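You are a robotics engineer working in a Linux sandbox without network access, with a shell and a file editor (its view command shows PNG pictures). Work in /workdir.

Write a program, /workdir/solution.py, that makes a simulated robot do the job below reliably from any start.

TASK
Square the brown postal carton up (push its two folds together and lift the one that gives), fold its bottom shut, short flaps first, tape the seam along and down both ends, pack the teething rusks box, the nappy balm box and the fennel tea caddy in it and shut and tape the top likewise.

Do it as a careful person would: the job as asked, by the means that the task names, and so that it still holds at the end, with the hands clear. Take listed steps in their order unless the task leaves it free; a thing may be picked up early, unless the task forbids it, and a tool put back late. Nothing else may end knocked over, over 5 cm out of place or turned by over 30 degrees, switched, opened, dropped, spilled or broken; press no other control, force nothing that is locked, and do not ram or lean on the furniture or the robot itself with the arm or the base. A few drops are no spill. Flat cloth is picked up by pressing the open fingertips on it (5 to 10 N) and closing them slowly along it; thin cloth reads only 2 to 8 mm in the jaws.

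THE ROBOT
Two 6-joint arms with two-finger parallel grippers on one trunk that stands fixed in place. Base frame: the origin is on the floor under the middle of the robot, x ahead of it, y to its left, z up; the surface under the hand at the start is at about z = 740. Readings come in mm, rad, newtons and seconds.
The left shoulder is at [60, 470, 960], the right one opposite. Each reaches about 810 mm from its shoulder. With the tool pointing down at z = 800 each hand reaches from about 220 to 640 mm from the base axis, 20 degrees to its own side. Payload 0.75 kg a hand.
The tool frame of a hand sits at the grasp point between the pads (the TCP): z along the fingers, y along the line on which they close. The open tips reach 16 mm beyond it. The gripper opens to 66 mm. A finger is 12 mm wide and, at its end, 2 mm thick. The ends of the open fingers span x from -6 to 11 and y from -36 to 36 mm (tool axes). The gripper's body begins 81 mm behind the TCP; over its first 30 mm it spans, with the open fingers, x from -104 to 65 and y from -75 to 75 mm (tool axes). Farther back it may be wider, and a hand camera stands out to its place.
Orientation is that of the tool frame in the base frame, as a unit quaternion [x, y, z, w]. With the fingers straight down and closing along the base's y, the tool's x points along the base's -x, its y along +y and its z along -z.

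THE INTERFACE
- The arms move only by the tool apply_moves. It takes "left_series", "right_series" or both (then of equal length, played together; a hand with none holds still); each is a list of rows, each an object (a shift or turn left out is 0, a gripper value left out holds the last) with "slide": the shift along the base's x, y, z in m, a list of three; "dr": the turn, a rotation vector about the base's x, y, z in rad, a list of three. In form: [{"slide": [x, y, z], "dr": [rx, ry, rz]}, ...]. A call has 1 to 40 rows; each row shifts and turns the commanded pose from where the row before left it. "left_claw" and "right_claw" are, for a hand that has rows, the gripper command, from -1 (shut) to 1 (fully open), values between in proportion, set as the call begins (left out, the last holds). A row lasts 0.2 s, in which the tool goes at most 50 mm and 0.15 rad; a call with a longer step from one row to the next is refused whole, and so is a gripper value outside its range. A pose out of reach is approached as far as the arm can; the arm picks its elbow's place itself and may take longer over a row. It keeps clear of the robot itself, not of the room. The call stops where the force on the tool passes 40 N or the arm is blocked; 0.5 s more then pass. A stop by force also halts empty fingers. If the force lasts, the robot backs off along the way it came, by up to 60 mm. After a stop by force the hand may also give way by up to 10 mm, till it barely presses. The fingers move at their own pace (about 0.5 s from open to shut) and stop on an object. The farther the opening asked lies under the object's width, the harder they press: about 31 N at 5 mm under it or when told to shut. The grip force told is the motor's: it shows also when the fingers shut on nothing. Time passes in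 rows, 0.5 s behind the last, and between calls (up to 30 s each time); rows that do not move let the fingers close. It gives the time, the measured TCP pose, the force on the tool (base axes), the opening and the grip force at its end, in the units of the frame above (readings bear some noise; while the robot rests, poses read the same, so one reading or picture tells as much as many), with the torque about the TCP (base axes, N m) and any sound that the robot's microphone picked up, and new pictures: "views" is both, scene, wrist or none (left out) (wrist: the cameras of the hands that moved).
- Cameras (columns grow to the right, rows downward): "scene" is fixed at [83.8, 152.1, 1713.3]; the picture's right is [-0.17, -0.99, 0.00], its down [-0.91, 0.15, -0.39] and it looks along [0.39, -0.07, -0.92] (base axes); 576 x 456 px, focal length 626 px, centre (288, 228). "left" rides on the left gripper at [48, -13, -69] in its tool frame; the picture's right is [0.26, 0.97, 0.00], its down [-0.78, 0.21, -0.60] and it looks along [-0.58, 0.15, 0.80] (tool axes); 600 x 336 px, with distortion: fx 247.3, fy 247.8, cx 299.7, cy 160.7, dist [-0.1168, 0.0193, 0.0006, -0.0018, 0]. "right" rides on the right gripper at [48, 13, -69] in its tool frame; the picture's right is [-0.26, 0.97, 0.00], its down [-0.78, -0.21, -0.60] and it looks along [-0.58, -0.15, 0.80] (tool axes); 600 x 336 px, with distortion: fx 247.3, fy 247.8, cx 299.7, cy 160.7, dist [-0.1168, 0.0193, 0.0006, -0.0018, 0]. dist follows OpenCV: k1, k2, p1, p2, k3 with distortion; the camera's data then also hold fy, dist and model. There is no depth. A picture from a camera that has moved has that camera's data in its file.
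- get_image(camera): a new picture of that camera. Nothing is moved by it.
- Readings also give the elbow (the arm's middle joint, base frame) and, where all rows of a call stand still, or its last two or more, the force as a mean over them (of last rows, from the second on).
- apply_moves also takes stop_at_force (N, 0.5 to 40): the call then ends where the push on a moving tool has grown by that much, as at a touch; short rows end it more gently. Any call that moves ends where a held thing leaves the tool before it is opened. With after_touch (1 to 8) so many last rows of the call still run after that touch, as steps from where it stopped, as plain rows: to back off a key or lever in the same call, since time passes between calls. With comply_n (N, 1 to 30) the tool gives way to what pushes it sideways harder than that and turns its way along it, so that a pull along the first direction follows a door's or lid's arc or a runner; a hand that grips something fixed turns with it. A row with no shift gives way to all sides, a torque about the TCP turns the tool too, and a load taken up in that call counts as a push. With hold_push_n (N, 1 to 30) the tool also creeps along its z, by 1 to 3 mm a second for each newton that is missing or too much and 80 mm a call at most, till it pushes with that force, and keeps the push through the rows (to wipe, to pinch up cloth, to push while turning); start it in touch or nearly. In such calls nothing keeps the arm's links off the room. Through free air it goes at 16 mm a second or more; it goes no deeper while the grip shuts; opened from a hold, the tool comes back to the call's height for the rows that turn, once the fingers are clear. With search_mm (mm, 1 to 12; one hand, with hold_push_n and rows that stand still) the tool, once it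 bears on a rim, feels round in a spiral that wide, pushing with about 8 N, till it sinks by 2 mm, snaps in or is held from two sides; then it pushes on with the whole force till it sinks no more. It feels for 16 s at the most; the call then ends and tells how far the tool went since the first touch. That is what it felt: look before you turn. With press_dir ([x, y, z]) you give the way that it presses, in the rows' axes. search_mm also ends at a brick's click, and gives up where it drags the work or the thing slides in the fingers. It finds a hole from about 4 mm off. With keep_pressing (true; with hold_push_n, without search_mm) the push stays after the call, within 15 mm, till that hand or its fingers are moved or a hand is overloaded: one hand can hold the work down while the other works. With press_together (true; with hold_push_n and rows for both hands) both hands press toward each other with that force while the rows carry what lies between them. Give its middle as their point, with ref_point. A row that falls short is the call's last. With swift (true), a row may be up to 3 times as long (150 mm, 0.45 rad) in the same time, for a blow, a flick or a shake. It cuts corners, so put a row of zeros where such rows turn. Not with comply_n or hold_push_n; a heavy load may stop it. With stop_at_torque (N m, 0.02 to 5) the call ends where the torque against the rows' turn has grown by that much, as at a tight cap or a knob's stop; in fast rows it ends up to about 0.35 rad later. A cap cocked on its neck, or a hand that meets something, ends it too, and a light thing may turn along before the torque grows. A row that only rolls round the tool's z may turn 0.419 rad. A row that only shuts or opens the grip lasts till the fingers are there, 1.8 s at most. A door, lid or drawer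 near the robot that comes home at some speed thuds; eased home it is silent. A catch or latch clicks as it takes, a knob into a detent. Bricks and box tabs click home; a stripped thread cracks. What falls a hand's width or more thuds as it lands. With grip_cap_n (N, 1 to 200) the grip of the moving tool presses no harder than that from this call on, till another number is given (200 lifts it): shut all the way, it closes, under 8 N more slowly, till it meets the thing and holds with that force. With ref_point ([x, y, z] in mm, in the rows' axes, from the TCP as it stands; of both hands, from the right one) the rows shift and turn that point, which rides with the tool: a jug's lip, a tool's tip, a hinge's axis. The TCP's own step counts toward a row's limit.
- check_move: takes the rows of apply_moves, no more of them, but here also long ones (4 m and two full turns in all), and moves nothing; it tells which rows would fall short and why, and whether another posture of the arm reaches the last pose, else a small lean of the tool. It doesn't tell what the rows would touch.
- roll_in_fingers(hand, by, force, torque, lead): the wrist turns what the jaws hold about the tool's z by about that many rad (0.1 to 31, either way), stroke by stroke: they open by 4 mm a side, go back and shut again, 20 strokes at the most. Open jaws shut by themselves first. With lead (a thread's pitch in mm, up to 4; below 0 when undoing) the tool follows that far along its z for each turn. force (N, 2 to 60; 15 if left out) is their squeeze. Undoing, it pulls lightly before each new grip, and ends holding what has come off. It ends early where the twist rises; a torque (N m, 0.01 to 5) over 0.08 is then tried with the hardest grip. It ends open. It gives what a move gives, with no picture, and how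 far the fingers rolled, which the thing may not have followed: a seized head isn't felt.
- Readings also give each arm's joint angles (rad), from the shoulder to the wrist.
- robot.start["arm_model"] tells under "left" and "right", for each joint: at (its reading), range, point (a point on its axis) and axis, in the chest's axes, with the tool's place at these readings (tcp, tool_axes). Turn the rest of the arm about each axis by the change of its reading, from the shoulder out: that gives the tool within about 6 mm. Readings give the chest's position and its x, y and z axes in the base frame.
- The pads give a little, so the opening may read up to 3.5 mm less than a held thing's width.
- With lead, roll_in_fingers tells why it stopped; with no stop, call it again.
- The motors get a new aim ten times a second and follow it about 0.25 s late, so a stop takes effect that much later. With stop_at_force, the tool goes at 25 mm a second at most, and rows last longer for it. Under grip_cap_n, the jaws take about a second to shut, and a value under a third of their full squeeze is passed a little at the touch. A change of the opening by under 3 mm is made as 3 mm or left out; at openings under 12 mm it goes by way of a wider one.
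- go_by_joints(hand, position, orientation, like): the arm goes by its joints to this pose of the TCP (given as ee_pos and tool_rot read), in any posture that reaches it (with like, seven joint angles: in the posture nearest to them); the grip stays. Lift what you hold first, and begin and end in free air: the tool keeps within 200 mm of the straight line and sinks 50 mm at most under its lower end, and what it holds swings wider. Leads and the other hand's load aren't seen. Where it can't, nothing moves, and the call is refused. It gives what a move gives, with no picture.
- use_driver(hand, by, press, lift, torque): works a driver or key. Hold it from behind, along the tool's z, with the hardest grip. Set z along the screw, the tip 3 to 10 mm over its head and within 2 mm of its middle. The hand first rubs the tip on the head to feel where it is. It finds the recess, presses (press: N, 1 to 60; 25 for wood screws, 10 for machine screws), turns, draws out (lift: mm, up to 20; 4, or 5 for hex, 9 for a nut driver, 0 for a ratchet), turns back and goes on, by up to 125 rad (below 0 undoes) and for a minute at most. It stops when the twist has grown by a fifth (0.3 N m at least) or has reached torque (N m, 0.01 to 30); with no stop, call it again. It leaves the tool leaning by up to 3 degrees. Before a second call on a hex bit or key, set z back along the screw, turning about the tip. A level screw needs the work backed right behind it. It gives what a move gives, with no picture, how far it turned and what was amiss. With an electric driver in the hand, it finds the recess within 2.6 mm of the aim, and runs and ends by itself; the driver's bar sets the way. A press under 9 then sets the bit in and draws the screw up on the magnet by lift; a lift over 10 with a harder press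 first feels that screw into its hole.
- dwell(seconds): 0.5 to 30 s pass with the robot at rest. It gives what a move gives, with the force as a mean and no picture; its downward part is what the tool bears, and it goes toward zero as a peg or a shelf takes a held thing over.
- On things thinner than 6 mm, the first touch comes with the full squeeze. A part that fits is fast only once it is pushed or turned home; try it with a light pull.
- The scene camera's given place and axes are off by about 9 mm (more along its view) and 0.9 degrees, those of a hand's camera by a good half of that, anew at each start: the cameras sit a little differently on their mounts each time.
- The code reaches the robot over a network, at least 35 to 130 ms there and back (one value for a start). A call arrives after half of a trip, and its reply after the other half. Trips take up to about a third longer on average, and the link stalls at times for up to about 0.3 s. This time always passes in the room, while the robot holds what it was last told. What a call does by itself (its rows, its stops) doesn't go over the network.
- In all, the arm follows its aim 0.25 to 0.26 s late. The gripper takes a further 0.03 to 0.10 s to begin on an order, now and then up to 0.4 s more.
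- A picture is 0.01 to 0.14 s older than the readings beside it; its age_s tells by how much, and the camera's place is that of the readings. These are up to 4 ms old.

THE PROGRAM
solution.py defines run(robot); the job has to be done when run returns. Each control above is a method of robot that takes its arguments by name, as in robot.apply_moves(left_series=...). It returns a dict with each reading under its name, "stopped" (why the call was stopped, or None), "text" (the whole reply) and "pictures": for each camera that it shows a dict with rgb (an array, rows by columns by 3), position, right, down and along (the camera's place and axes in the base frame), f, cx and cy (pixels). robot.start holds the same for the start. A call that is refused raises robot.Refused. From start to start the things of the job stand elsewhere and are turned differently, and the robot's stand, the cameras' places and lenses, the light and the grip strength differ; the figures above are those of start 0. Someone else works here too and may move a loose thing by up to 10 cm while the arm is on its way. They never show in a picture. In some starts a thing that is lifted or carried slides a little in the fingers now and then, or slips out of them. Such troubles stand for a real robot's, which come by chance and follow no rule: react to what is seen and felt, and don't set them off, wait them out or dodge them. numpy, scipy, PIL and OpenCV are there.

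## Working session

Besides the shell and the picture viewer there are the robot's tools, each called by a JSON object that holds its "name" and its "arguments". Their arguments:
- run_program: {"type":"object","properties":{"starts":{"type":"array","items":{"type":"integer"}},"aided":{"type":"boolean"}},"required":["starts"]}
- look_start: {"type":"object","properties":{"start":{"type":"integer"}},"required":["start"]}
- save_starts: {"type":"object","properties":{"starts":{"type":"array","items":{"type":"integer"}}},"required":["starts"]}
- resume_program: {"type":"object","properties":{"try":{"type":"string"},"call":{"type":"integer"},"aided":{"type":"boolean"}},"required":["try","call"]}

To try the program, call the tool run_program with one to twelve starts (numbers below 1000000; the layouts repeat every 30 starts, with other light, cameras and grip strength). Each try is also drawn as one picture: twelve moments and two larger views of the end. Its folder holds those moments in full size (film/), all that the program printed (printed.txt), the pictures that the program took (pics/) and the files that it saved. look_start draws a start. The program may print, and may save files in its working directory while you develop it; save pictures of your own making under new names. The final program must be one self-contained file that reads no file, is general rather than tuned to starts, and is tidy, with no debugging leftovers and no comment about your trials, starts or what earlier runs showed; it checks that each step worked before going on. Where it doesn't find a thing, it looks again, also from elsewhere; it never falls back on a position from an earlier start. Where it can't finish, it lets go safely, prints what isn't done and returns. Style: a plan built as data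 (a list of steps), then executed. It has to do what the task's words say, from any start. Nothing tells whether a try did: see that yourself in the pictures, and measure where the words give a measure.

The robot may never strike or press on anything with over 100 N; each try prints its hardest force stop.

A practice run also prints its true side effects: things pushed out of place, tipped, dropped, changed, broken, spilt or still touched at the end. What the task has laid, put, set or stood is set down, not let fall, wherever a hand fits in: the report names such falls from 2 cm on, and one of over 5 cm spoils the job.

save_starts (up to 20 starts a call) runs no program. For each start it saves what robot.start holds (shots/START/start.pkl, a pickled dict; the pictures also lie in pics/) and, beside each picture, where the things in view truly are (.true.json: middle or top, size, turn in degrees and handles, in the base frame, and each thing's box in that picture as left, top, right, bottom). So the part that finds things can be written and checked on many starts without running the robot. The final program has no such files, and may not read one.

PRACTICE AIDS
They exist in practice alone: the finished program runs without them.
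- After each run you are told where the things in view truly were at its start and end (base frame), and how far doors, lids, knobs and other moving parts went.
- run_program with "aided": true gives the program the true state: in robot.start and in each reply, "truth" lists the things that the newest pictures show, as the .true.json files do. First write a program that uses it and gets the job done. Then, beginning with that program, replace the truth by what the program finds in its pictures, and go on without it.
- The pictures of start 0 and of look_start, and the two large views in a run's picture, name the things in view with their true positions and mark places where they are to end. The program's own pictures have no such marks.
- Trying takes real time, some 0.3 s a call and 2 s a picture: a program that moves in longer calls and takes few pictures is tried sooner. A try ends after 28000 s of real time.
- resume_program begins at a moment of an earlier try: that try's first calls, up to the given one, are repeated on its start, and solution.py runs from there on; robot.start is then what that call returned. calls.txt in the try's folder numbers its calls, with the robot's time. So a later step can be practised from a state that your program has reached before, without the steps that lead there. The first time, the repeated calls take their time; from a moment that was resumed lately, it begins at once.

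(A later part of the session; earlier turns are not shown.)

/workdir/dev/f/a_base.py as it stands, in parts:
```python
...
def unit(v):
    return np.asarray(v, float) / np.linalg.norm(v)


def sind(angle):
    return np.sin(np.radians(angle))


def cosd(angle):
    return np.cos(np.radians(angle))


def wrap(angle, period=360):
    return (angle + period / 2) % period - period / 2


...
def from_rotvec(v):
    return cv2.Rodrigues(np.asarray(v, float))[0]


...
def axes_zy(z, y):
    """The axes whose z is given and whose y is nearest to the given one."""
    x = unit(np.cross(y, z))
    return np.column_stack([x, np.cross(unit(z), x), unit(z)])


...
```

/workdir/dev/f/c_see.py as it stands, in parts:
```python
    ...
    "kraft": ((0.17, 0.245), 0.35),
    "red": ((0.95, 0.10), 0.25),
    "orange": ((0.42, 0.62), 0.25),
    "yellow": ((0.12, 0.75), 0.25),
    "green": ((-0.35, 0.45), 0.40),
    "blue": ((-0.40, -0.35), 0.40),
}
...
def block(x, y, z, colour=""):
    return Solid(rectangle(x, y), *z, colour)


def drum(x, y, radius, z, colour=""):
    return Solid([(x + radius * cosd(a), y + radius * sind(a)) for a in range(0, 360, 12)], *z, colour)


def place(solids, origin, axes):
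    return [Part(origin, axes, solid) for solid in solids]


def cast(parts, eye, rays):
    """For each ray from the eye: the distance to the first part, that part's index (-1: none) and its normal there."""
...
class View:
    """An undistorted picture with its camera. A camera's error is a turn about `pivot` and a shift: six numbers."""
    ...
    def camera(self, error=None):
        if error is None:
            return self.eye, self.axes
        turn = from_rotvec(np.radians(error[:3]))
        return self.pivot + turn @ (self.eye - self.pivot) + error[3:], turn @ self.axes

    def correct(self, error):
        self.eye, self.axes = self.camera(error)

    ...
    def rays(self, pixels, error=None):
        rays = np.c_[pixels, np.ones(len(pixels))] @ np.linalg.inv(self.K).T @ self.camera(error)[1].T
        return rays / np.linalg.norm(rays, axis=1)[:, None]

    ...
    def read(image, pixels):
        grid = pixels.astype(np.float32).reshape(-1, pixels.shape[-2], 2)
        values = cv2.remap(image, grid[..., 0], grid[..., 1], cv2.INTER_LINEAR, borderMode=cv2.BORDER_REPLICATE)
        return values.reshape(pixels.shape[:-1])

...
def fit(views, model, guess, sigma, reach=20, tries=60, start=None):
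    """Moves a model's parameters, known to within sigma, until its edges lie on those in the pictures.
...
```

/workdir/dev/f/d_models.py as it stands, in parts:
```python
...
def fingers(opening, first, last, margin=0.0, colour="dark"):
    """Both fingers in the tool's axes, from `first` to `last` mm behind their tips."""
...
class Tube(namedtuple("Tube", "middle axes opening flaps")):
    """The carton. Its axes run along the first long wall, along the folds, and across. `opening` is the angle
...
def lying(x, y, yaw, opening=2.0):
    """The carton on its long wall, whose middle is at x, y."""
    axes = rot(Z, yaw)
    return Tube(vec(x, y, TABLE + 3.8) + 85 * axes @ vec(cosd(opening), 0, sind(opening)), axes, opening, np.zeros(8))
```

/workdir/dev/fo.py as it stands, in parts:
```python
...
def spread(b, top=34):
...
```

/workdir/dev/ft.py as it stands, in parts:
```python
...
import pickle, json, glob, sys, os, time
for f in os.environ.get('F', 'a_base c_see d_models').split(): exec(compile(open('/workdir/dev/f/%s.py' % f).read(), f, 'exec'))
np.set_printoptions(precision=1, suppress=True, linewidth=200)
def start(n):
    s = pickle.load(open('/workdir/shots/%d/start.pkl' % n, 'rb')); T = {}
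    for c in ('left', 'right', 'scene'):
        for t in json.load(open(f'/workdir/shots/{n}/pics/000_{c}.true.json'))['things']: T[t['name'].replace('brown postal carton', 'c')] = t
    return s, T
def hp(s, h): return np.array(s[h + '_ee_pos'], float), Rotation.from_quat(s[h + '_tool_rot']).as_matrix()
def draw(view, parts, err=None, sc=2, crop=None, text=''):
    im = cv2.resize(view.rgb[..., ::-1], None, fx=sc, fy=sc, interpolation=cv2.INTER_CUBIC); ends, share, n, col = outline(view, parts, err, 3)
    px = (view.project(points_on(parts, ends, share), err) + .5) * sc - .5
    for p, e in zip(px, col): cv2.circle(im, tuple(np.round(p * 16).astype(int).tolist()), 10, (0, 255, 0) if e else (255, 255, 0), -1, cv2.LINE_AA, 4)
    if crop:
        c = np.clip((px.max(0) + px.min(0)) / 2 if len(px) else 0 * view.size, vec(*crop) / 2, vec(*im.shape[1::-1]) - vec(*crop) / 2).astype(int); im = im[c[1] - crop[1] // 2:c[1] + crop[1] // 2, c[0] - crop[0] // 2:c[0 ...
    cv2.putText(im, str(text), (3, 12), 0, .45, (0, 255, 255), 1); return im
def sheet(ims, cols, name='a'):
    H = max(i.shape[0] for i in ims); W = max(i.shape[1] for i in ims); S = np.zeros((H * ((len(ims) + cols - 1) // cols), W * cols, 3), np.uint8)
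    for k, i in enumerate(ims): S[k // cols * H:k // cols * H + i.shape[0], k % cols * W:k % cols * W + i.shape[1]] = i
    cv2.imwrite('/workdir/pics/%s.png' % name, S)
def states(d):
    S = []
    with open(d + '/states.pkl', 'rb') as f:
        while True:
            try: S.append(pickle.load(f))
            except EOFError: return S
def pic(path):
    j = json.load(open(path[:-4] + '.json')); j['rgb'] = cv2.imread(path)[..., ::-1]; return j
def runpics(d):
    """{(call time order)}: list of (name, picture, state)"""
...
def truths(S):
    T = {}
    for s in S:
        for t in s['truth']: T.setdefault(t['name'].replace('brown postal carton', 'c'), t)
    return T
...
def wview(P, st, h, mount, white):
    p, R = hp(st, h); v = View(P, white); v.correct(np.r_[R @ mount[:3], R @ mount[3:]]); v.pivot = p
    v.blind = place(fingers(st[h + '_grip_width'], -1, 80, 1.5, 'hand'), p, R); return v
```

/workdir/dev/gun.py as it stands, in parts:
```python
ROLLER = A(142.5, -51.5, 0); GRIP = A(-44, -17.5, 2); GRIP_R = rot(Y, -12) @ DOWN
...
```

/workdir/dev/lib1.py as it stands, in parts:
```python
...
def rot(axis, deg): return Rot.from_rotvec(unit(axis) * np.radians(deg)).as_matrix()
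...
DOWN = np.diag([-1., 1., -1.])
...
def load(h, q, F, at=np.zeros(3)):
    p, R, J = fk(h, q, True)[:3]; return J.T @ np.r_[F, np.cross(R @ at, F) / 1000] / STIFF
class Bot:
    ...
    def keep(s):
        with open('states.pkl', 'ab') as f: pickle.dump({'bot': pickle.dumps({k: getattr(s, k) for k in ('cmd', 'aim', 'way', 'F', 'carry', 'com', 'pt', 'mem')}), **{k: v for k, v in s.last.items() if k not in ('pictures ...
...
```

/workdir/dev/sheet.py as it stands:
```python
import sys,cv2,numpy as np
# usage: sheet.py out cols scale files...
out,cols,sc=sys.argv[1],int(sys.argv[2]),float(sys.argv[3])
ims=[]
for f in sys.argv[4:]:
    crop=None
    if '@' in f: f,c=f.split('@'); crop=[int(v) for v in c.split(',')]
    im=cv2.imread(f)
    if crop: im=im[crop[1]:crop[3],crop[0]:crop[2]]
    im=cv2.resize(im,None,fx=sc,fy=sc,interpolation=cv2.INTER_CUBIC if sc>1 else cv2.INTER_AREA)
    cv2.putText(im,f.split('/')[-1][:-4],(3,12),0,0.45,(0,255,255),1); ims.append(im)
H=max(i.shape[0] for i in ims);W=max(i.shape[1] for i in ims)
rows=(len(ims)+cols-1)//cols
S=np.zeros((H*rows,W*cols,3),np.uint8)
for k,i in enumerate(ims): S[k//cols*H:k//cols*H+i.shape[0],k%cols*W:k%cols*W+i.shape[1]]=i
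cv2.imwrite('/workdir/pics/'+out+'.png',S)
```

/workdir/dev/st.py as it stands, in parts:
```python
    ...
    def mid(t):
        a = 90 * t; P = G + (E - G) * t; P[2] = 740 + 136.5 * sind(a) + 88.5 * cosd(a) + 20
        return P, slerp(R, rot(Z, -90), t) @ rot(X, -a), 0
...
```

View /workdir/pics/a.png

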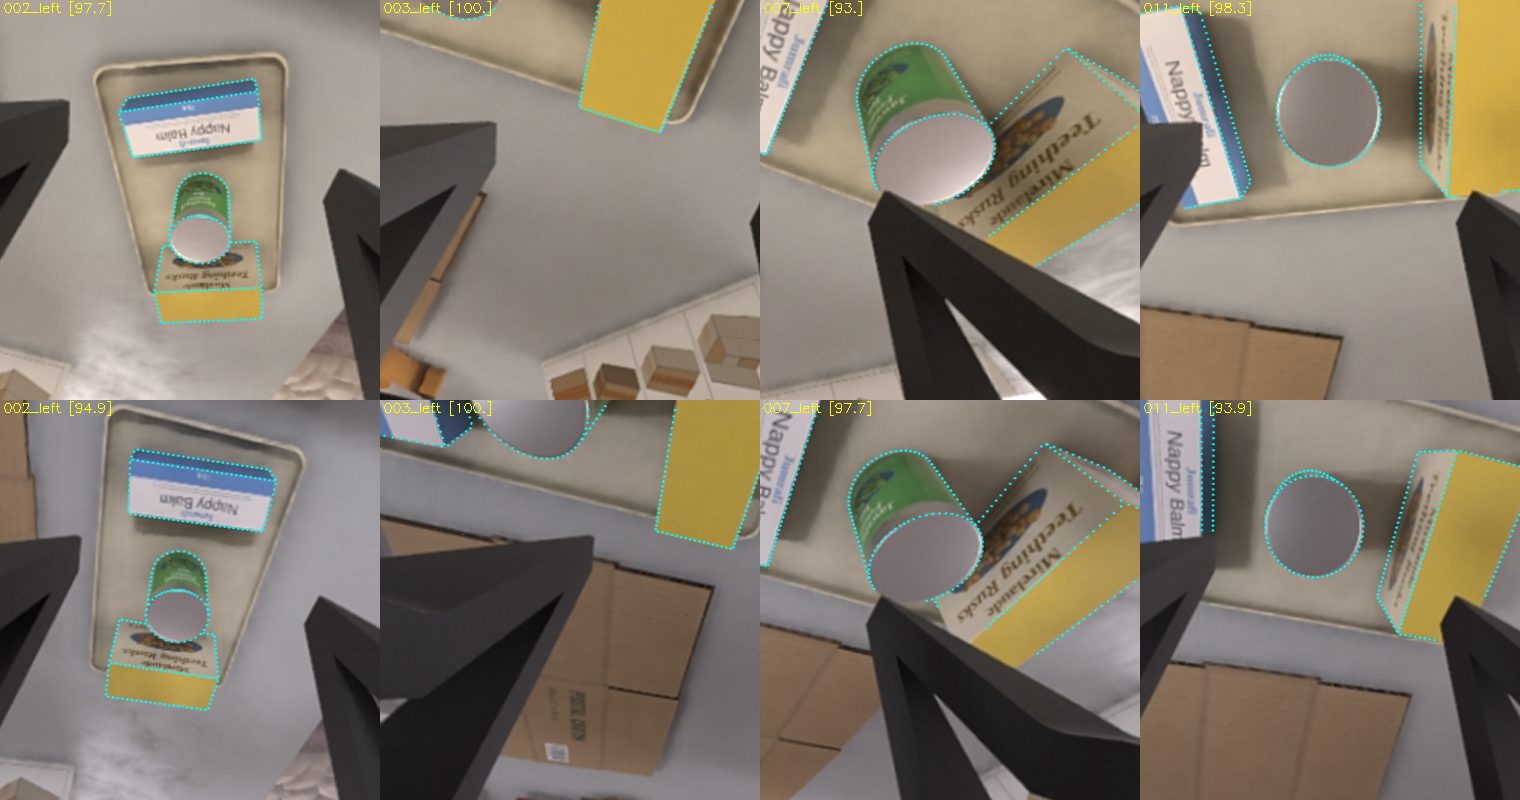

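```bash
cd /workdir/dev; python3 - <<'E'
s=open('f/c_see.py').read()
s=s.replace('"yellow": ((0.12, 0.75), 0.25)','"yellow": ((0.14, 0.72), 0.2)').replace('((-0.35, 0.45), 0.40)','((-0.21, 0.33), 0.35)').replace('((-0.40, -0.35), 0.40)','((-0.25, -0.27), 0.35)')
open('f/c_see.py','w').write(s)
E
cat > t_gun.py <<'E'
exec(open('/workdir/dev/ft.py').read())
CAL = pickle.load(open('/tmp/cal.pkl', 'rb')); COL = {}; D = []
def gun(s): return [block(s[0:2], s[2:4], s[4:6], ''), drum(s[6], s[7], s[8], s[9:11], ''), drum(s[6], s[7], s[11], (s[10] - 2, s[10] + .3), 'hub'), drum(s[12], s[13], s[14], (-25, s[15]), '')]
def gun(s): return [block(s[0:2], s[2:4], s[4:6], 'red'), drum(s[6], s[7], s[8], s[9:11], 'orange'), drum(s[6], s[7], s[11], (s[10] - 2, s[10] + .3), 'red'), drum(s[12], s[13], s[14], (-25, s[15]), '')]
for n in CAL:
    Q, S = runpics('/workdir/runs/076_start%d' % n); T = truths(S); m, white = CAL[n]['right']; ks = sorted(k for k in Q if k.endswith('right'))
    D.append((T['red tape gun'], [wview(*Q[k], 'right', m, white) for k in ks[1:4]]))
S = vec(-153.5, -34, -28, -7, -14, 14, 30, 7.5, 55, -24, 24, 37, 142.5, -51.5, 11.5, 25); sg = [2, 2, 1.5, 1.5, 2, 2, 1.5, 1.5, 1.5, 1, 1.5, 1.5, 2, 2, 1, 2]
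for it in range(4):
    Xs = []; ims = []
    for g, V in D:
        P = lambda x: place(gun(x[9:]), vec(*g['centre']), rot(Z, g['yaw'])); E = lambda x, k: np.r_[x[:3], 0, 0, 0] if k == 0 else x[3:9]
        f = fit(V, lambda x: [(P(x), E(x, k)) for k in range(3)], [0] * 9 + list(S), [2] * 6 + [1] * 3 + sg, 25, 100); Xs.append(f.x)
        if it == 3:
            print(f.found * 100, f.x[:9]); ims += [draw(V[k], P(f.x), E(f.x, k), 1.5, (380, 400)) for k in (0, 2)]
            for k, v in enumerate(V):
                px = np.mgrid[0:600:2, 0:336:2].reshape(2, -1).T.astype(float); r, w, N = cast(P(f.x) + v.blind, v.camera(E(f.x, k))[0], v.rays(px, E(f.x, k)))
                for i in range(3):
                    for face, sel in (('top', N[:, 2] > .9), ('side', N[:, 2] < .1)):
                        q = px[(w == i) & sel]
                        if len(q) > 40: COL.setdefault((i, face), []).append([np.median(v.read(a, q)) for a in (v.warm, v.sunny)])
    S = np.median(Xs, 0)[9:]; print(S, np.std(Xs, 0)[9:])
for k, c in COL.items(): print(k, len(c), *np.percentile(c, [10, 50, 90], axis=0).T * 100)
sheet(ims[:8], 4)
E
python3 t_gun.py
```

```text
[-153.5  -33.9  -28.    -7.9  -13.6   13.6   31.9    8.6   52.6  -23.8   24.6   36.5  141.8  -51.5   11.6   23.8] [0.3 0.2 0.8 1.  0.3 0.4 0.5 0.6 0.2 0.1 0.6 0.3 0.5 0.5 0.2 1.1]
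[-153.5  -33.8  -28.2   -8.   -13.1   13.3   32.7    8.7   52.6  -23.6   24.9   36.6  141.5  -51.2   11.6   23.1] [0.2 0.3 0.8 1.  0.3 0.3 0.3 0.6 0.2 0.1 0.6 0.3 0.1 0.4 0.1 0.4]
[-153.4  -33.8  -28.3   -8.1  -12.6   13.    33.1    8.7   52.7  -23.4   24.9   36.7  141.4  -51.    11.7   22.9] [0.2 0.3 0.8 1.  0.2 0.3 0.3 0.6 0.2 0.1 0.5 0.3 0.1 0.4 0.1 0.4]
[78.3 70.4 48.1] [-0.6  0.3  0.4 -0.3  0.7  0.6 -0.1 -0.  -0. ]
[90.4 67.7 60.6] [-2.   0.5 -0.9 -1.5  0.6 -0.7 -0.4  0.1 -0.2]
[65.2 75.5 49.3] [-1.6 -0.8 -1.  -1.1 -0.2 -0.8 -0.1  0.1 -0.2]
[88.6 68.8 42.3] [ 2.1  0.5 -0.   1.7  0.7 -0.7 -0.4 -0.9  0.1]
[89.2 73.1 38.8] [-2.9 -1.   0.7 -2.4 -0.4  2.   0.2  1.5 -1. ]
[74.4 70.1 69.3] [ 1.4 -0.6  0.6  0.5 -0.7  0.2  0.2 -0.8  0. ]
[70.6 65.  45.7] [ 1.4  1.7 -0.3  1.7  1.8 -0.7  0.4 -1.6 -0.5]
[71.3 72.3 54.3] [ 1.1 -2.1  1.9  0.1 -1.7  2.3  0.3  1.9 -0.4]
[-153.4  -33.8  -28.3   -8.1  -12.2   12.7   33.3    8.8   52.8  -23.3   24.9   36.7  141.4  -50.8   11.7   22.9] [0.2 0.2 0.8 1.  0.2 0.2 0.2 0.6 0.2 0.1 0.5 0.3 0.1 0.5 0.1 0.4]
(0, 'top') 24 [80.8 84.3 90.9] [6.1 7.1 9.8]
(1, 'top') 24 [26.5 31.3 33.7] [28.2 45.8 55.9]
(1, 'side') 24 [28.2 31.8 34.6] [31.4 43.4 53.3]
(2, 'top') 24 [34.9 65.7 76.4] [-1.4  3.   6.4]
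(0, 'side') 9 [45.  51.9 68.3] [3.2 3.9 5.2]
```

View /workdir/pics/a.png

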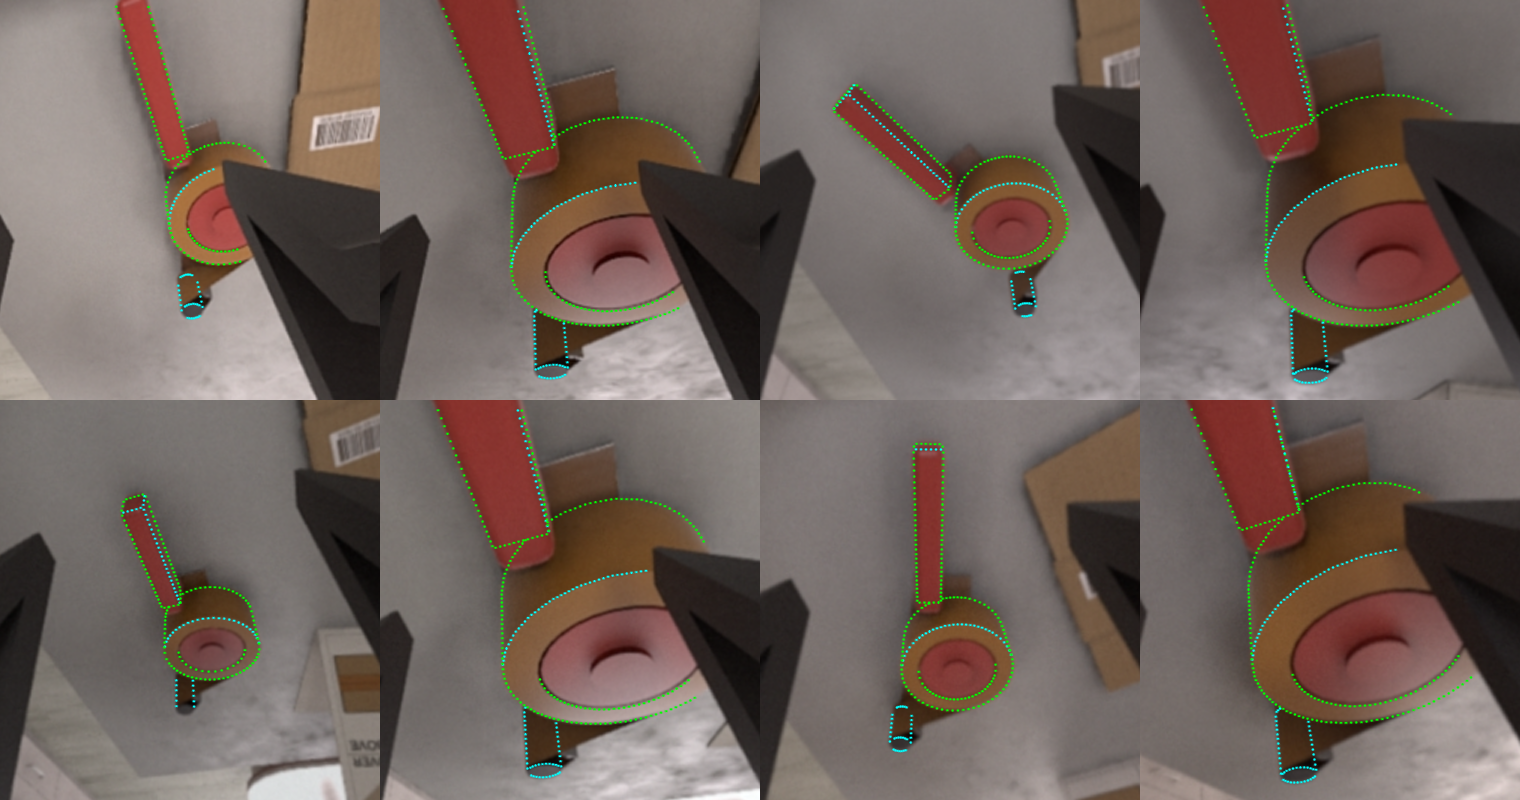

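```bash
cd /workdir/dev; sed -i 's/"red": ((0.95, 0.10), 0.25)/"red": ((0.75, 0.06), 0.25)/; s/"orange": ((0.42, 0.62), 0.25)/"orange": ((0.32, 0.47), 0.25)/' f/c_see.py; sed -i 's/^S = vec(.*25); sg/S = vec(-153.5, -25, -28.3, -8, -12.5, 12.5, 33.3, 8.8, 52.8, -23.3, 25, 38, 141.5, -51, 11.7, 23); sg/' t_gun.py; python3 t_gun.py | sed -n '4,12p'; python3 - <<'E'
exec(open('/workdir/dev/ft.py').read())
d='/workdir/runs/077_start34'; S=states(d); print(len(S)); print(sorted(os.listdir(d+'/pics'))[:400:2][:150]); print(open(d+'/pics/001_scene.json').read()); print([ (i,s['time_s']) for i,s in enumerate(S)][:12]); print(S[5].keys())
E
```

```text
[85.4 82.8 63.4] [-0.6  0.2  0.3 -0.3  0.6  0.5 -0.   0.  -0.1]
[93.5 78.5 79.5] [-2.   0.4 -0.9 -1.5  0.5 -0.7 -0.4  0.2 -0.2]
[75.6 82.5 66.9] [-1.7 -0.8 -0.9 -1.1 -0.3 -0.8 -0.1  0.2 -0.2]
[93.3 79.6 62.9] [ 2.1  0.4 -0.1  1.8  0.7 -0.8 -0.4 -0.9  0.2]
[95.1 80.9 56.2] [-2.9 -1.1  0.7 -2.7 -0.5  2.2 -0.   1.6 -1.2]
[89.9 78.8 78.3] [ 1.4 -0.6  0.8  0.7 -0.7  0.3  0.2 -0.9  0.2]
[79.  74.3 57. ] [ 1.5  1.6 -0.3  1.7  1.8 -0.7  0.5 -1.6 -0.5]
[88.5 83.2 72.5] [ 1.  -2.1  2.   0.  -1.7  2.4  0.2  2.  -0.5]
[-153.4  -24.3  -28.3   -8.   -10.7   12.5   33.6    8.7   52.9  -23.2   24.8   36.4  141.4  -50.7   11.8   23.2] [0.2 0.6 0.8 1.  0.2 0.4 0.2 0.6 0.2 0.2 0.5 0.3 0.2 0.4 0.1 0.5]
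325
['000_left.json', '000_right.json', '000_scene.json', '001_scene.json', '013_scene.json', '068_scene.json', '071_left.json', '071_right.json', '071_scene.json', '073_scene.json', '074_scene.json', '078_scene.json', '081_scene.json', '082_scene.json', '085_scene.json', '089_scene.json', '090_scene.json', '091_scene.json', '092_scene.json', '093_scene.json', '096_scene.json', '097_scene.json', '105_scene.json', '108_scene.json', '109_scene.json', '110_scene.json', '118_scene.json', '119_right.json', '119_scene.json', '128_scene.json', '129_scene.json', '130_scene.json', '131_scene.json', '132_scene.json', '133_scene.json', '134_scene.json', '135_scene.json', '136_scene.json', '137_scene.json', '138_scene.json', '139_scene.json', '140_scene.json', '141_scene.json', '142_scene.json', '143_scene.json', '144_scene.json', '148_scene.json', '149_scene.json', '150_scene.json', '151_scene.json', '152_scene.json', '153_scene.json', '154_scene.json', '155_scene.json', '156_scene.json', '157_scene.json', '158_scene.json', '159_scene.json', '160_scene.json', '161_scene.json', '162_scene.json', '163_scene.json', '164_scene.json', '165_scene.json', '171_scene.json', '174_scene.json', '175_scene.json', '176_scene.json', '179_scene.json', '183_left.json', '183_right.json', '183_scene.json', '185_scene.json', '186_scene.json', '188_scene.json', '191_scene.json', '192_scene.json', '193_left.json', '198_left.json', '198_scene.json', '200_scene.json', '204_scene.json', '205_left.json', '210_left.json', '210_scene.json', '212_scene.json', '216_scene.json', '217_left.json', '222_left.json', '222_scene.json', '224_scene.json', '228_scene.json', '235_scene.json', '238_scene.json', '239_scene.json', '240_scene.json', '241_scene.json', '242_scene.json', '243_scene.json', '246_scene.json', '253_scene.json',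 '257_scene.json', '258_scene.json', '259_scene.json', '263_scene.json', '264_scene.json', '265_scene.json', '272_scene.json', '273_right.json', '273_scene.json', '281_scene.json', '282_scene.json', '283_scene.json', '284_scene.json', '285_scene.json', '286_scene.json', '287_scene.json', '288_scene.json', '289_scene.json', '290_scene.json', '291_scene.json', '292_scene.json', '293_scene.json', '294_scene.json', '295_scene.json', '296_scene.json', '297_scene.json', '301_scene.json', '302_scene.json', '303_scene.json', '304_scene.json', '305_scene.json', '306_scene.json', '307_scene.json', '308_scene.json', '309_scene.json', '310_scene.json', '311_scene.json', '312_scene.json', '313_scene.json', '314_scene.json', '315_scene.json', '316_scene.json', '317_scene.json', '318_scene.json', '324_scene.json', '325_scene.json']
{"position": [34.9, -93.3, 2051.7], "right": [0.326, -0.9454, 0.0], "down": [-0.8931, -0.308, -0.328], "along": [0.31, 0.1069, -0.9447], "f": 626.4, "cx": 288.0, "cy": 228.0, "age_s": 0.03}
[(0, 0.0), (1, 0.0), (2, 3.6), (3, 3.6), (4, 7.6), (5, 9.0), (6, 10.0), (7, 10.9), (8, 11.9), (9, 12.9), (10, 13.8), (11, 17.4)]
dict_keys(['bot', 'stopped', 'time_s', 'left_ee_pos', 'left_tool_rot', 'left_force', 'left_ft_torque', 'left_grip_width', 'left_grasp_force', 'left_joint angles', 'left_elbow', 'right_ee_pos', 'right_tool_rot', 'right_force', 'right_ft_torque', 'right_grip_width', 'right_grasp_force', 'right_joint angles', 'right_elbow', "left joints allow a turn about the tool's z of", "right joints allow a turn about the tool's z of", 'chest position', 'chest axes', 'truth'])
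```

```bash
cd /workdir/dev; cat >> f/d_models.py <<'E'
# The tape gun's axes: x from the handle to the nose, y from the roller's side to the roll's, z along the roll.
GUN = [block((-153.5, -24.3), (-28.3, -8), (-12, 12.5), "red"), drum(33.6, 8.7, 52.9, (-23.2, 24.8), "orange"),
       drum(33.6, 8.7, 36.5, (20, 25.1), "red"), drum(141.5, -51, 11.8, (-25, 23.2))]

HAND_BODY = [block((-38, 26), (-80, 80), (-112, -76), "robot"), block((-40, 32), (-42, 42), (-235, -105), "robot"),
             block((20, 74), (-30, 30), (-104, -66), "robot"), block((-110, -35), (-28, 28), (-165, -82), "robot")]
ARM_LINK = block((-45, 45), (-45, 45), (-40, 340), "robot")


def arm_parts(hand, joints, opening):
    """Rough, generous shapes of an arm: what lies behind them can't be seen."""
    arm = forward(hand, joints)
    parts = place(HAND_BODY + fingers(opening, -2, 92, 4, "robot"), arm.position, arm.axes)
    for first, last in ((shoulder(hand), arm.elbow), (arm.elbow, arm.wrist)):
        parts.append(Part(first, axes_zy(last - first, np.cross(Z, last - first)), ARM_LINK))
    return parts


E
cat > f/b_arm.py <<'E'
# ---------------------------------------------------------------- the arms' mechanics

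TO_ELBOW, FOREARM, TO_TCP, TO_TIP = vec(59.55, 0, 300), 300.0, 199.7, 16.0
JOINT_RANGE = vec([-3.05, 3.05], [-1.81, 1.22], [0.035, 3.1], [-3.05, 3.05], [-1.83, 2.19], [-3.05, 3.05])
STIFFNESS = vec(80, 220, 180, 25, 40, 15)
PLAY = np.radians([0.13, 0.25, 0.23, 0.2, 0.15, 0.17])
PLAY_PER_GIVE = vec(0, 0.5, 0.3, 0, 0, 0.2)

Arm = namedtuple("Arm", "position axes jacobian elbow wrist")


def shoulder(hand):
    return vec(60, 470 * HANDS[hand], 960)


def forward(hand, q):
    """Where an arm's parts are at these joint angles."""
    side, base = -HANDS[hand], shoulder(hand)
    waist = from_rotvec(side * q[0] * Z)
    elbow = base + waist @ from_rotvec(q[1] * Y) @ TO_ELBOW
    forearm = waist @ from_rotvec((q[1] + q[2]) * Y)
    wrist = elbow + FOREARM * forearm[:, 2]
    rolled = forearm @ from_rotvec(side * q[3] * Z)
    axes = rolled @ from_rotvec(q[4] * Y) @ from_rotvec(side * q[5] * Z)
    position = wrist + TO_TCP * axes[:, 2]
    hinges = vec(side * Z, waist[:, 1], waist[:, 1], side * forearm[:, 2], rolled[:, 1], side * axes[:, 2])
    levers = position - vec(base, base, elbow, wrist, wrist, wrist)
    return Arm(position, axes, np.c_[np.cross(hinges, levers) / 1000, hinges].T, elbow, wrist)


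def inverse(hand, position, axes, near):
    """The joint angles nearest to `near` for this pose of the tool; None if it is out of reach."""
    side, upper = -HANDS[hand], np.linalg.norm(TO_ELBOW)
    to_wrist = position - TO_TCP * axes[:, 2] - shoulder(hand)
    cosine = (to_wrist @ to_wrist - upper ** 2 - FOREARM ** 2) / (2 * upper * FOREARM)
    if abs(cosine) > 1:
        return None
    bend, crook = np.arccos(cosine), np.arctan2(TO_ELBOW[0], TO_ELBOW[2])
    waist = np.arctan2(to_wrist[1], to_wrist[0])
    lean = np.arctan2(np.hypot(*to_wrist[:2]), to_wrist[2]) - np.arctan2(FOREARM * np.sin(bend), upper + FOREARM * cosine)
    M = (from_rotvec(waist * Z) @ from_rotvec((lean + bend) * Y)).T @ axes
    q = vec(side * waist, lean - crook, bend + crook,
            side * np.arctan2(M[1, 2], M[0, 2]), np.arccos(np.clip(M[2, 2], -1, 1)), side * np.arctan2(M[2, 1], -M[2, 0]))
    postures = [q, q * vec(1, 1, 1, 1, -1, 1) + vec(0, 0, 0, np.pi, 0, np.pi)]
    postures = [near + wrap(posture - near, 2 * np.pi) for posture in postures]
    return min(postures, key=lambda posture: np.abs(posture - near)[3:].sum())


def sag(hand, q):
    """How far the soft joints give under the arm's own weight."""
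    arm, base = forward(hand, q), shoulder(hand)

    def lever(point, pivot, joint):
        return np.cross(point - pivot, Z) @ arm.jacobian[3:, joint] / 1000

    return np.radians([0, lever(1.1 * arm.elbow + 1.2 * arm.wrist + 0.5 * arm.position, 2.8 * base, 1),
                       lever(0.4 * arm.wrist + 1.2 * arm.position, 1.6 * arm.elbow, 2),
                       2.2 * lever(arm.position, arm.wrist, 3), 1.2 * lever(arm.position, arm.wrist, 4), 0])


def strain(hand, q, force, point):
    """How far the joints must be driven on for a point of the tool to exert this force."""
    arm = forward(hand, q)
    return arm.jacobian.T @ np.r_[force, np.cross(arm.axes @ point, force) / 1000] / STIFFNESS


E
sed -i "s/'a_base c_see d_models'/'a_base b_arm c_see d_models'/" ft.py; cat >> ft.py <<'E'
def jq(s, h): return np.delete(vec(*s[h + '_joint angles']), 2)
def sview(P, st, err, white):
    v = View(P, white); v.correct(err); v.pivot = v.eye; v.blind = sum([arm_parts(h, jq(st, h), st[h + '_grip_width']) for h in HANDS], []); return v
def true_tube(st):
    T = {t['name'].replace('brown postal carton', 'c'): t for t in st['truth']}; P, Q, D, E = [], [], [], []; th = 88; fl = np.full(8, np.nan)
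    for k, sg in (('c left wall', 0), ('c right wall', 0), ('c back wall', 1)):
        if k in T: th = 180 - T[k]['now'] if sg else T[k]['now']
    d = vec(cosd(th), 0, sind(th)); mid = dict(front=-86.75 * d, back=86.75 * d, left=-121.75 * X, right=121.75 * X); ax = dict(front=-X, back=X, left=d, right=-d)
    for k, t in T.items():
        w = k.split()
        if k == 'c': P.append(mid['front']); Q.append(t['centre'])
        elif w[0] == 'c' and w[-1] == 'wall': P.append(mid[w[1]]); Q.append(t['centre'])
        elif w[0] == 'c' and w[-1] == 'flap':
            e = 1 if w[2] == 'top' else -1; fl[list(mid).index(w[1]) + 2 + 2 * e] = t['now']
            P.append(mid[w[1]] + e * Y * (47 if w[1] in ('left', 'right') else 50.5)); Q.append(t['pivot']); D.append(-e * ax[w[1]] * 60); E.append(vec(*t['axis']) * 60)
    if len(P) < 2 or not D: return None
    P, Q = np.array(P), np.array(Q); R = Rotation.align_vectors(np.r_[Q - Q.mean(0), E], np.r_[P - P.mean(0), D])[0].as_matrix()
    return Tube(Q.mean(0) - R @ P.mean(0), R, th, fl)
def true_gun(st, Rk):
    g = [t for t in st['truth'] if t['name'] == 'red tape gun']
    if not g: return None
    g = g[0]; c = vec(*g['centre']); d = vec(*g['handles'][0]) - c; z = unit(Rk[:, 2] * vec(1, 1, 0) + 1e-6 * X) * sind(g['tilt']) + Z * cosd(g['tilt'])
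    return c, Rotation.align_vectors([d, z * 60], [vec(-93.7, -17.5, 0), Z * 60])[0].as_matrix()
E
cat > t_held.py <<'E'
exec(open('/workdir/dev/ft.py').read())
GRIP = vec(-44, -17.5, 2); GRIP_R = rot(Y, -12) @ DOWN; ROLLER = vec(142.5, -51.5, 0); ims = []
for n in (34, 39, 49):
    d = '/workdir/runs/077_start%d' % n; S = states(d); T = start(n - 30)[1]; v = View(pic(d + '/pics/001_scene.png')); white = v.white
    parts = lying(*T['c']['centre'][:2], T['c']['yaw']).parts(); err = fit([v], lambda x: [(parts, x)], np.zeros(6), [.55] * 3 + [7, 7, 12], 25).x
    N = [int(f[:3]) for f in sorted(os.listdir(d + '/pics')) if f.endswith('scene.png')]; n0 = [k for k in N if all(k + i in N for i in range(12))][0]
    i0 = [i for i, s in enumerate(S) if pickle.loads(s['bot'])['carry']['right'][2] > 3][0]
    for k in (1, 3, 6, 11, 15, 20, 24, 28, 31):
        if n0 + k not in N: continue
        st = S[i0 + k]; v = sview(pic(d + '/pics/%03d_scene.png' % (n0 + k)), st, err, white); p, R = hp(st, 'right'); Rk = R @ GRIP_R.T
        tg = true_gun(st, Rk); tube = true_tube(st)
        if tube: keep = tube
        tube = keep._replace(flaps=vec(90, 90, 95, 95, 0, 0, 0, 0)); cp = tube.parts()
        def pose(x): Q = from_rotvec(np.radians(x[:3])) @ Rk @ rot(Z, x[6]); return p + x[3:6] - Q @ GRIP, Q
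        f = fit([v], lambda x: [(place(GUN, *pose(x)) + cp, None)], np.zeros(7), [2.5] * 3 + [2.5] * 3 + [6], 15)
        c, Q = pose(f.x); K = rot(Z, 12)
        if tg: print(n, k, 'err', K.T @ (c + Q @ ROLLER - tg[0] - tg[1] @ ROLLER), 'kin', K.T @ (p + Rk @ (ROLLER - GRIP) - tg[0] - tg[1] @ ROLLER), f.x, f.spread[:3], f.found * 100)
        if k in (3, 11, 20, 28): 
            im = draw(v, place(GUN, c, Q) + cp, None, 1.7, (380, 380), '%d %d' % (n, k)); ims.append(im)
sheet(ims, 4)
E
python3 t_held.py
```

```text
34 1 err [9.6 1.  9.1] kin [5.7 0.6 7.3] [ 0.2 -0.1 -0.8  0.3  1.4  0.2  0.9] [1.4 2.3 1.4] [90.2]
34 3 err [ 4.3 -2.3  7. ] kin [ 6.3 -0.4  8. ] [-0.9 -0.1 -0.2 -1.9  0.8 -0.8 -0. ] [1.3 2.3 1.4] [90.1]
34 6 err [-45.7   2.6   9.7] kin [-23.3   2.3   7.4] [-0.8  0.9 -0.6 -0.6  1.1 -0.2 -5.7] [1.1 2.3 1.7] [88.3]
34 11 err [-34.8   4.5   6.2] kin [-40.1   6.3   7.8] [-0.6 -0.4 -0.8 -1.7  0.  -0.9  1.8] [1.2 2.3 1.6] [92.3]
34 15 err [-38.2   0.8  -8.6] kin [-25.9   0.2  -3.8] [-0.5  0.4 -0.6 -1.7  2.  -0.7 -3. ] [1.3 2.3 1.3] [91.9]
34 20 err [-39.5   5.7  -9.9] kin [-27.4   3.9  -5.4] [-0.3  0.5 -0.2 -1.6  1.8 -0.5 -3. ] [1.3 2.3 1.4] [89.]
34 24 err [-24.1   2.   -8.1] kin [-26.4   7.1  -9.2] [-2.4 -0.5 -0.3 -0.5  2.7 -0.   0.8] [1.2 2.3 1.2] [80.]
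34 28 err [-2.3  0.   4.8] kin [2.3 5.6 9.7] [-2.7 -0.1 -0.8 -1.   1.4 -0.1 -1.4] [1.2 2.3 0.9] [91.]
34 31 err [ 2.8 -1.9 12.6] kin [16.   2.8 29.5] [-2.7  0.6 -0.9 -1.2  1.1 -0.2 -5.2] [1.2 2.3 0.9] [85.4]
39 1 err [ 2.9 -0.4 -2.4] kin [-2.5 -3.  -4. ] [ 0.8 -0.  -0.6  1.4  1.2 -0.1  1.1] [1.3 2.3 1.1] [84.1]
39 3 err [ 3.1 -2.7 -1.7] kin [-2.3 -3.4 -3.1] [ 0.1 -0.2 -0.4  1.7  1.2  0.   1. ] [1.4 2.3 1.2] [85.6]
39 6 err [ 1.4 -0.4 -1.1] kin [-26.1  -4.2  -1.3] [ 1.2 -1.   0.6  0.8  0.4  0.4  6.9] [1.1 2.3 1.5] [90.4]
39 11 err [ 1.1 -0.6  0.5] kin [-6.3 -3.4 -0.9] [ 0.6 -0.1 -0.5  3.   2.3 -0.3  1.1] [1.3 2.3 1.1] [83.1]
39 15 err [-11.   -5.7  -4.2] kin [-32.5  -3.2 -12.4] [-0.7 -1.2 -1.1  0.6  1.4 -0.5  5.7] [1.5 2.3 1.1] [67.5]
39 20 err [3.7 3.1 1.8] kin [-33.   -1.6 -13. ] [ 1.  -1.5  0.3  2.3  2.7 -0.8  9.6] [1.5 2.3 1. ] [82.]
39 24 err [2.1 2.7 0.7] kin [-30.4   0.5 -17.1] [ 0.4 -1.4  0.3  4.7  2.4 -1.   8.5] [1.7 2.3 1. ] [82.9]
39 28 err [ 0.7 -0.5  9. ] kin [-3.4  2.   3.5] [-0.2 -0.3 -0.6  0.1 -0.3  0.1  1.8] [2.3 2.3 1.4] [80.8]
39 31 err [19.3  2.9 33.6] kin [18.4  2.3 33.6] [-0.6 -0.1  0.5  0.7  0.5 -0.2  0.1] [2.2 2.3 1.4] [81.4]
49 1 err [-3.8 -2.3  4.1] kin [-6.5 -6.   1.6] [-0.4 -0.3  1.6 -2.4  2.2  0.4  1.4] [1.3 2.3 1.1] [88.]
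49 3 err [-3.4 -2.3  6.2] kin [-6.3 -5.2  4.1] [-0.3 -0.3  1.4 -2.4  1.6  0.   1.4] [1.4 2.3 1.2] [89.1]
49 6 err [-3.1 -8.   5.4] kin [-23.5 -11.7   5.8] [ 0.2 -1.   1.4 -4.6  1.6 -0.6  6.4] [1.3 2.2 1.7] [91.7]
49 11 err [-5.1 -2.   8. ] kin [-36.8  -7.9  -7.3] [ 0.2 -1.4  1.7 -0.   1.9  0.9  8.9] [1.3 2.2 1. ] [91.3]
49 20 err [-7.9  1.5  4.4] kin [-51.6  -3.2 -18.8] [-0.2 -2.2  1.9  3.1  2.7  1.1 11.9] [1.1 2.2 0.9] [83.8]
49 24 err [-11.    4.2  -9. ] kin [-39.7   0.4 -30.7] [-2.3 -2.1  3.1  4.9  3.7 -0.6  8.3] [1.  2.3 0.6] [86.]
49 28 err [ 4.2 -1.1 22.2] kin [17.   0.3 41.3] [-0.4  1.  -0.4  1.2 -0.7 -0.4 -6. ] [1.  2.3 0.5] [77.6]
49 31 err [17.2 -6.4 32.8] kin [19.5 -3.2 44.3] [-0.2  0.5 -0.8  4.9 -0.3 -1.3 -3.2] [1.  2.3 0.6] [82.1]
```

View /workdir/pics/a.png

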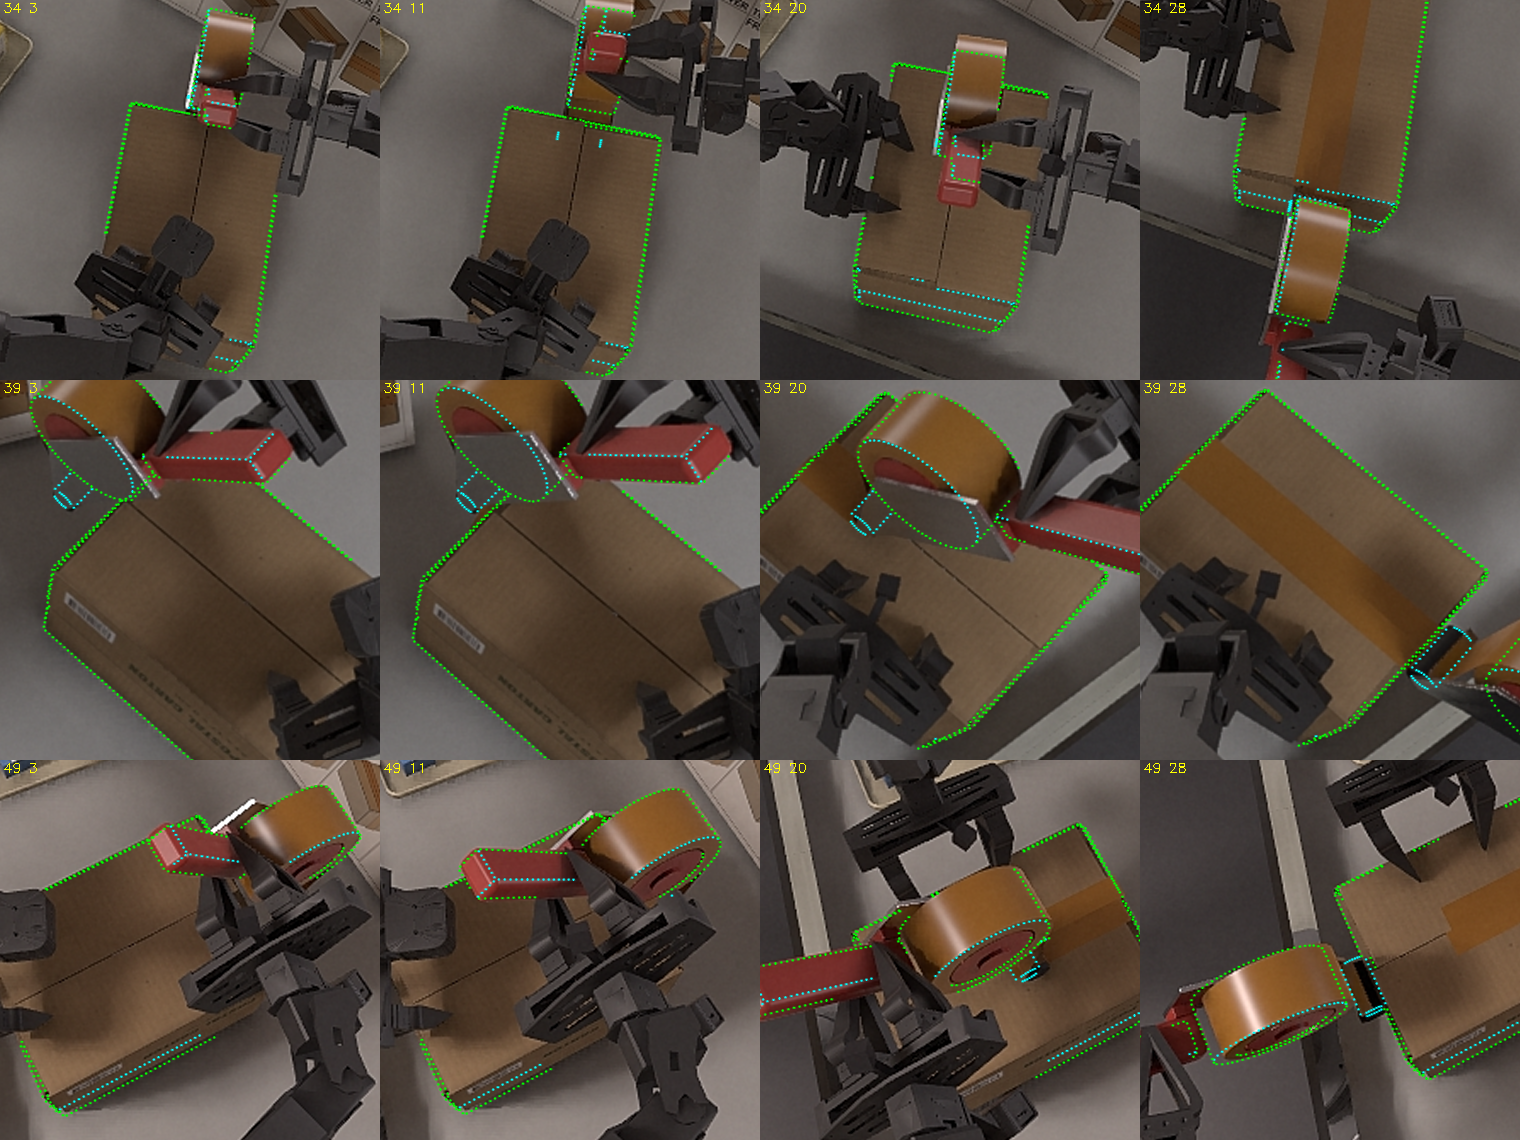

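```bash
cd /workdir; ls runs/061*/pics/*right.png | tr '\n' ' '; python3 dev/sheet.py a 3 0.85 $(ls runs/061*/pics/*right.png | tail -9 | head -6)
```

```text
runs/061_start5/pics/286_right.png 
```

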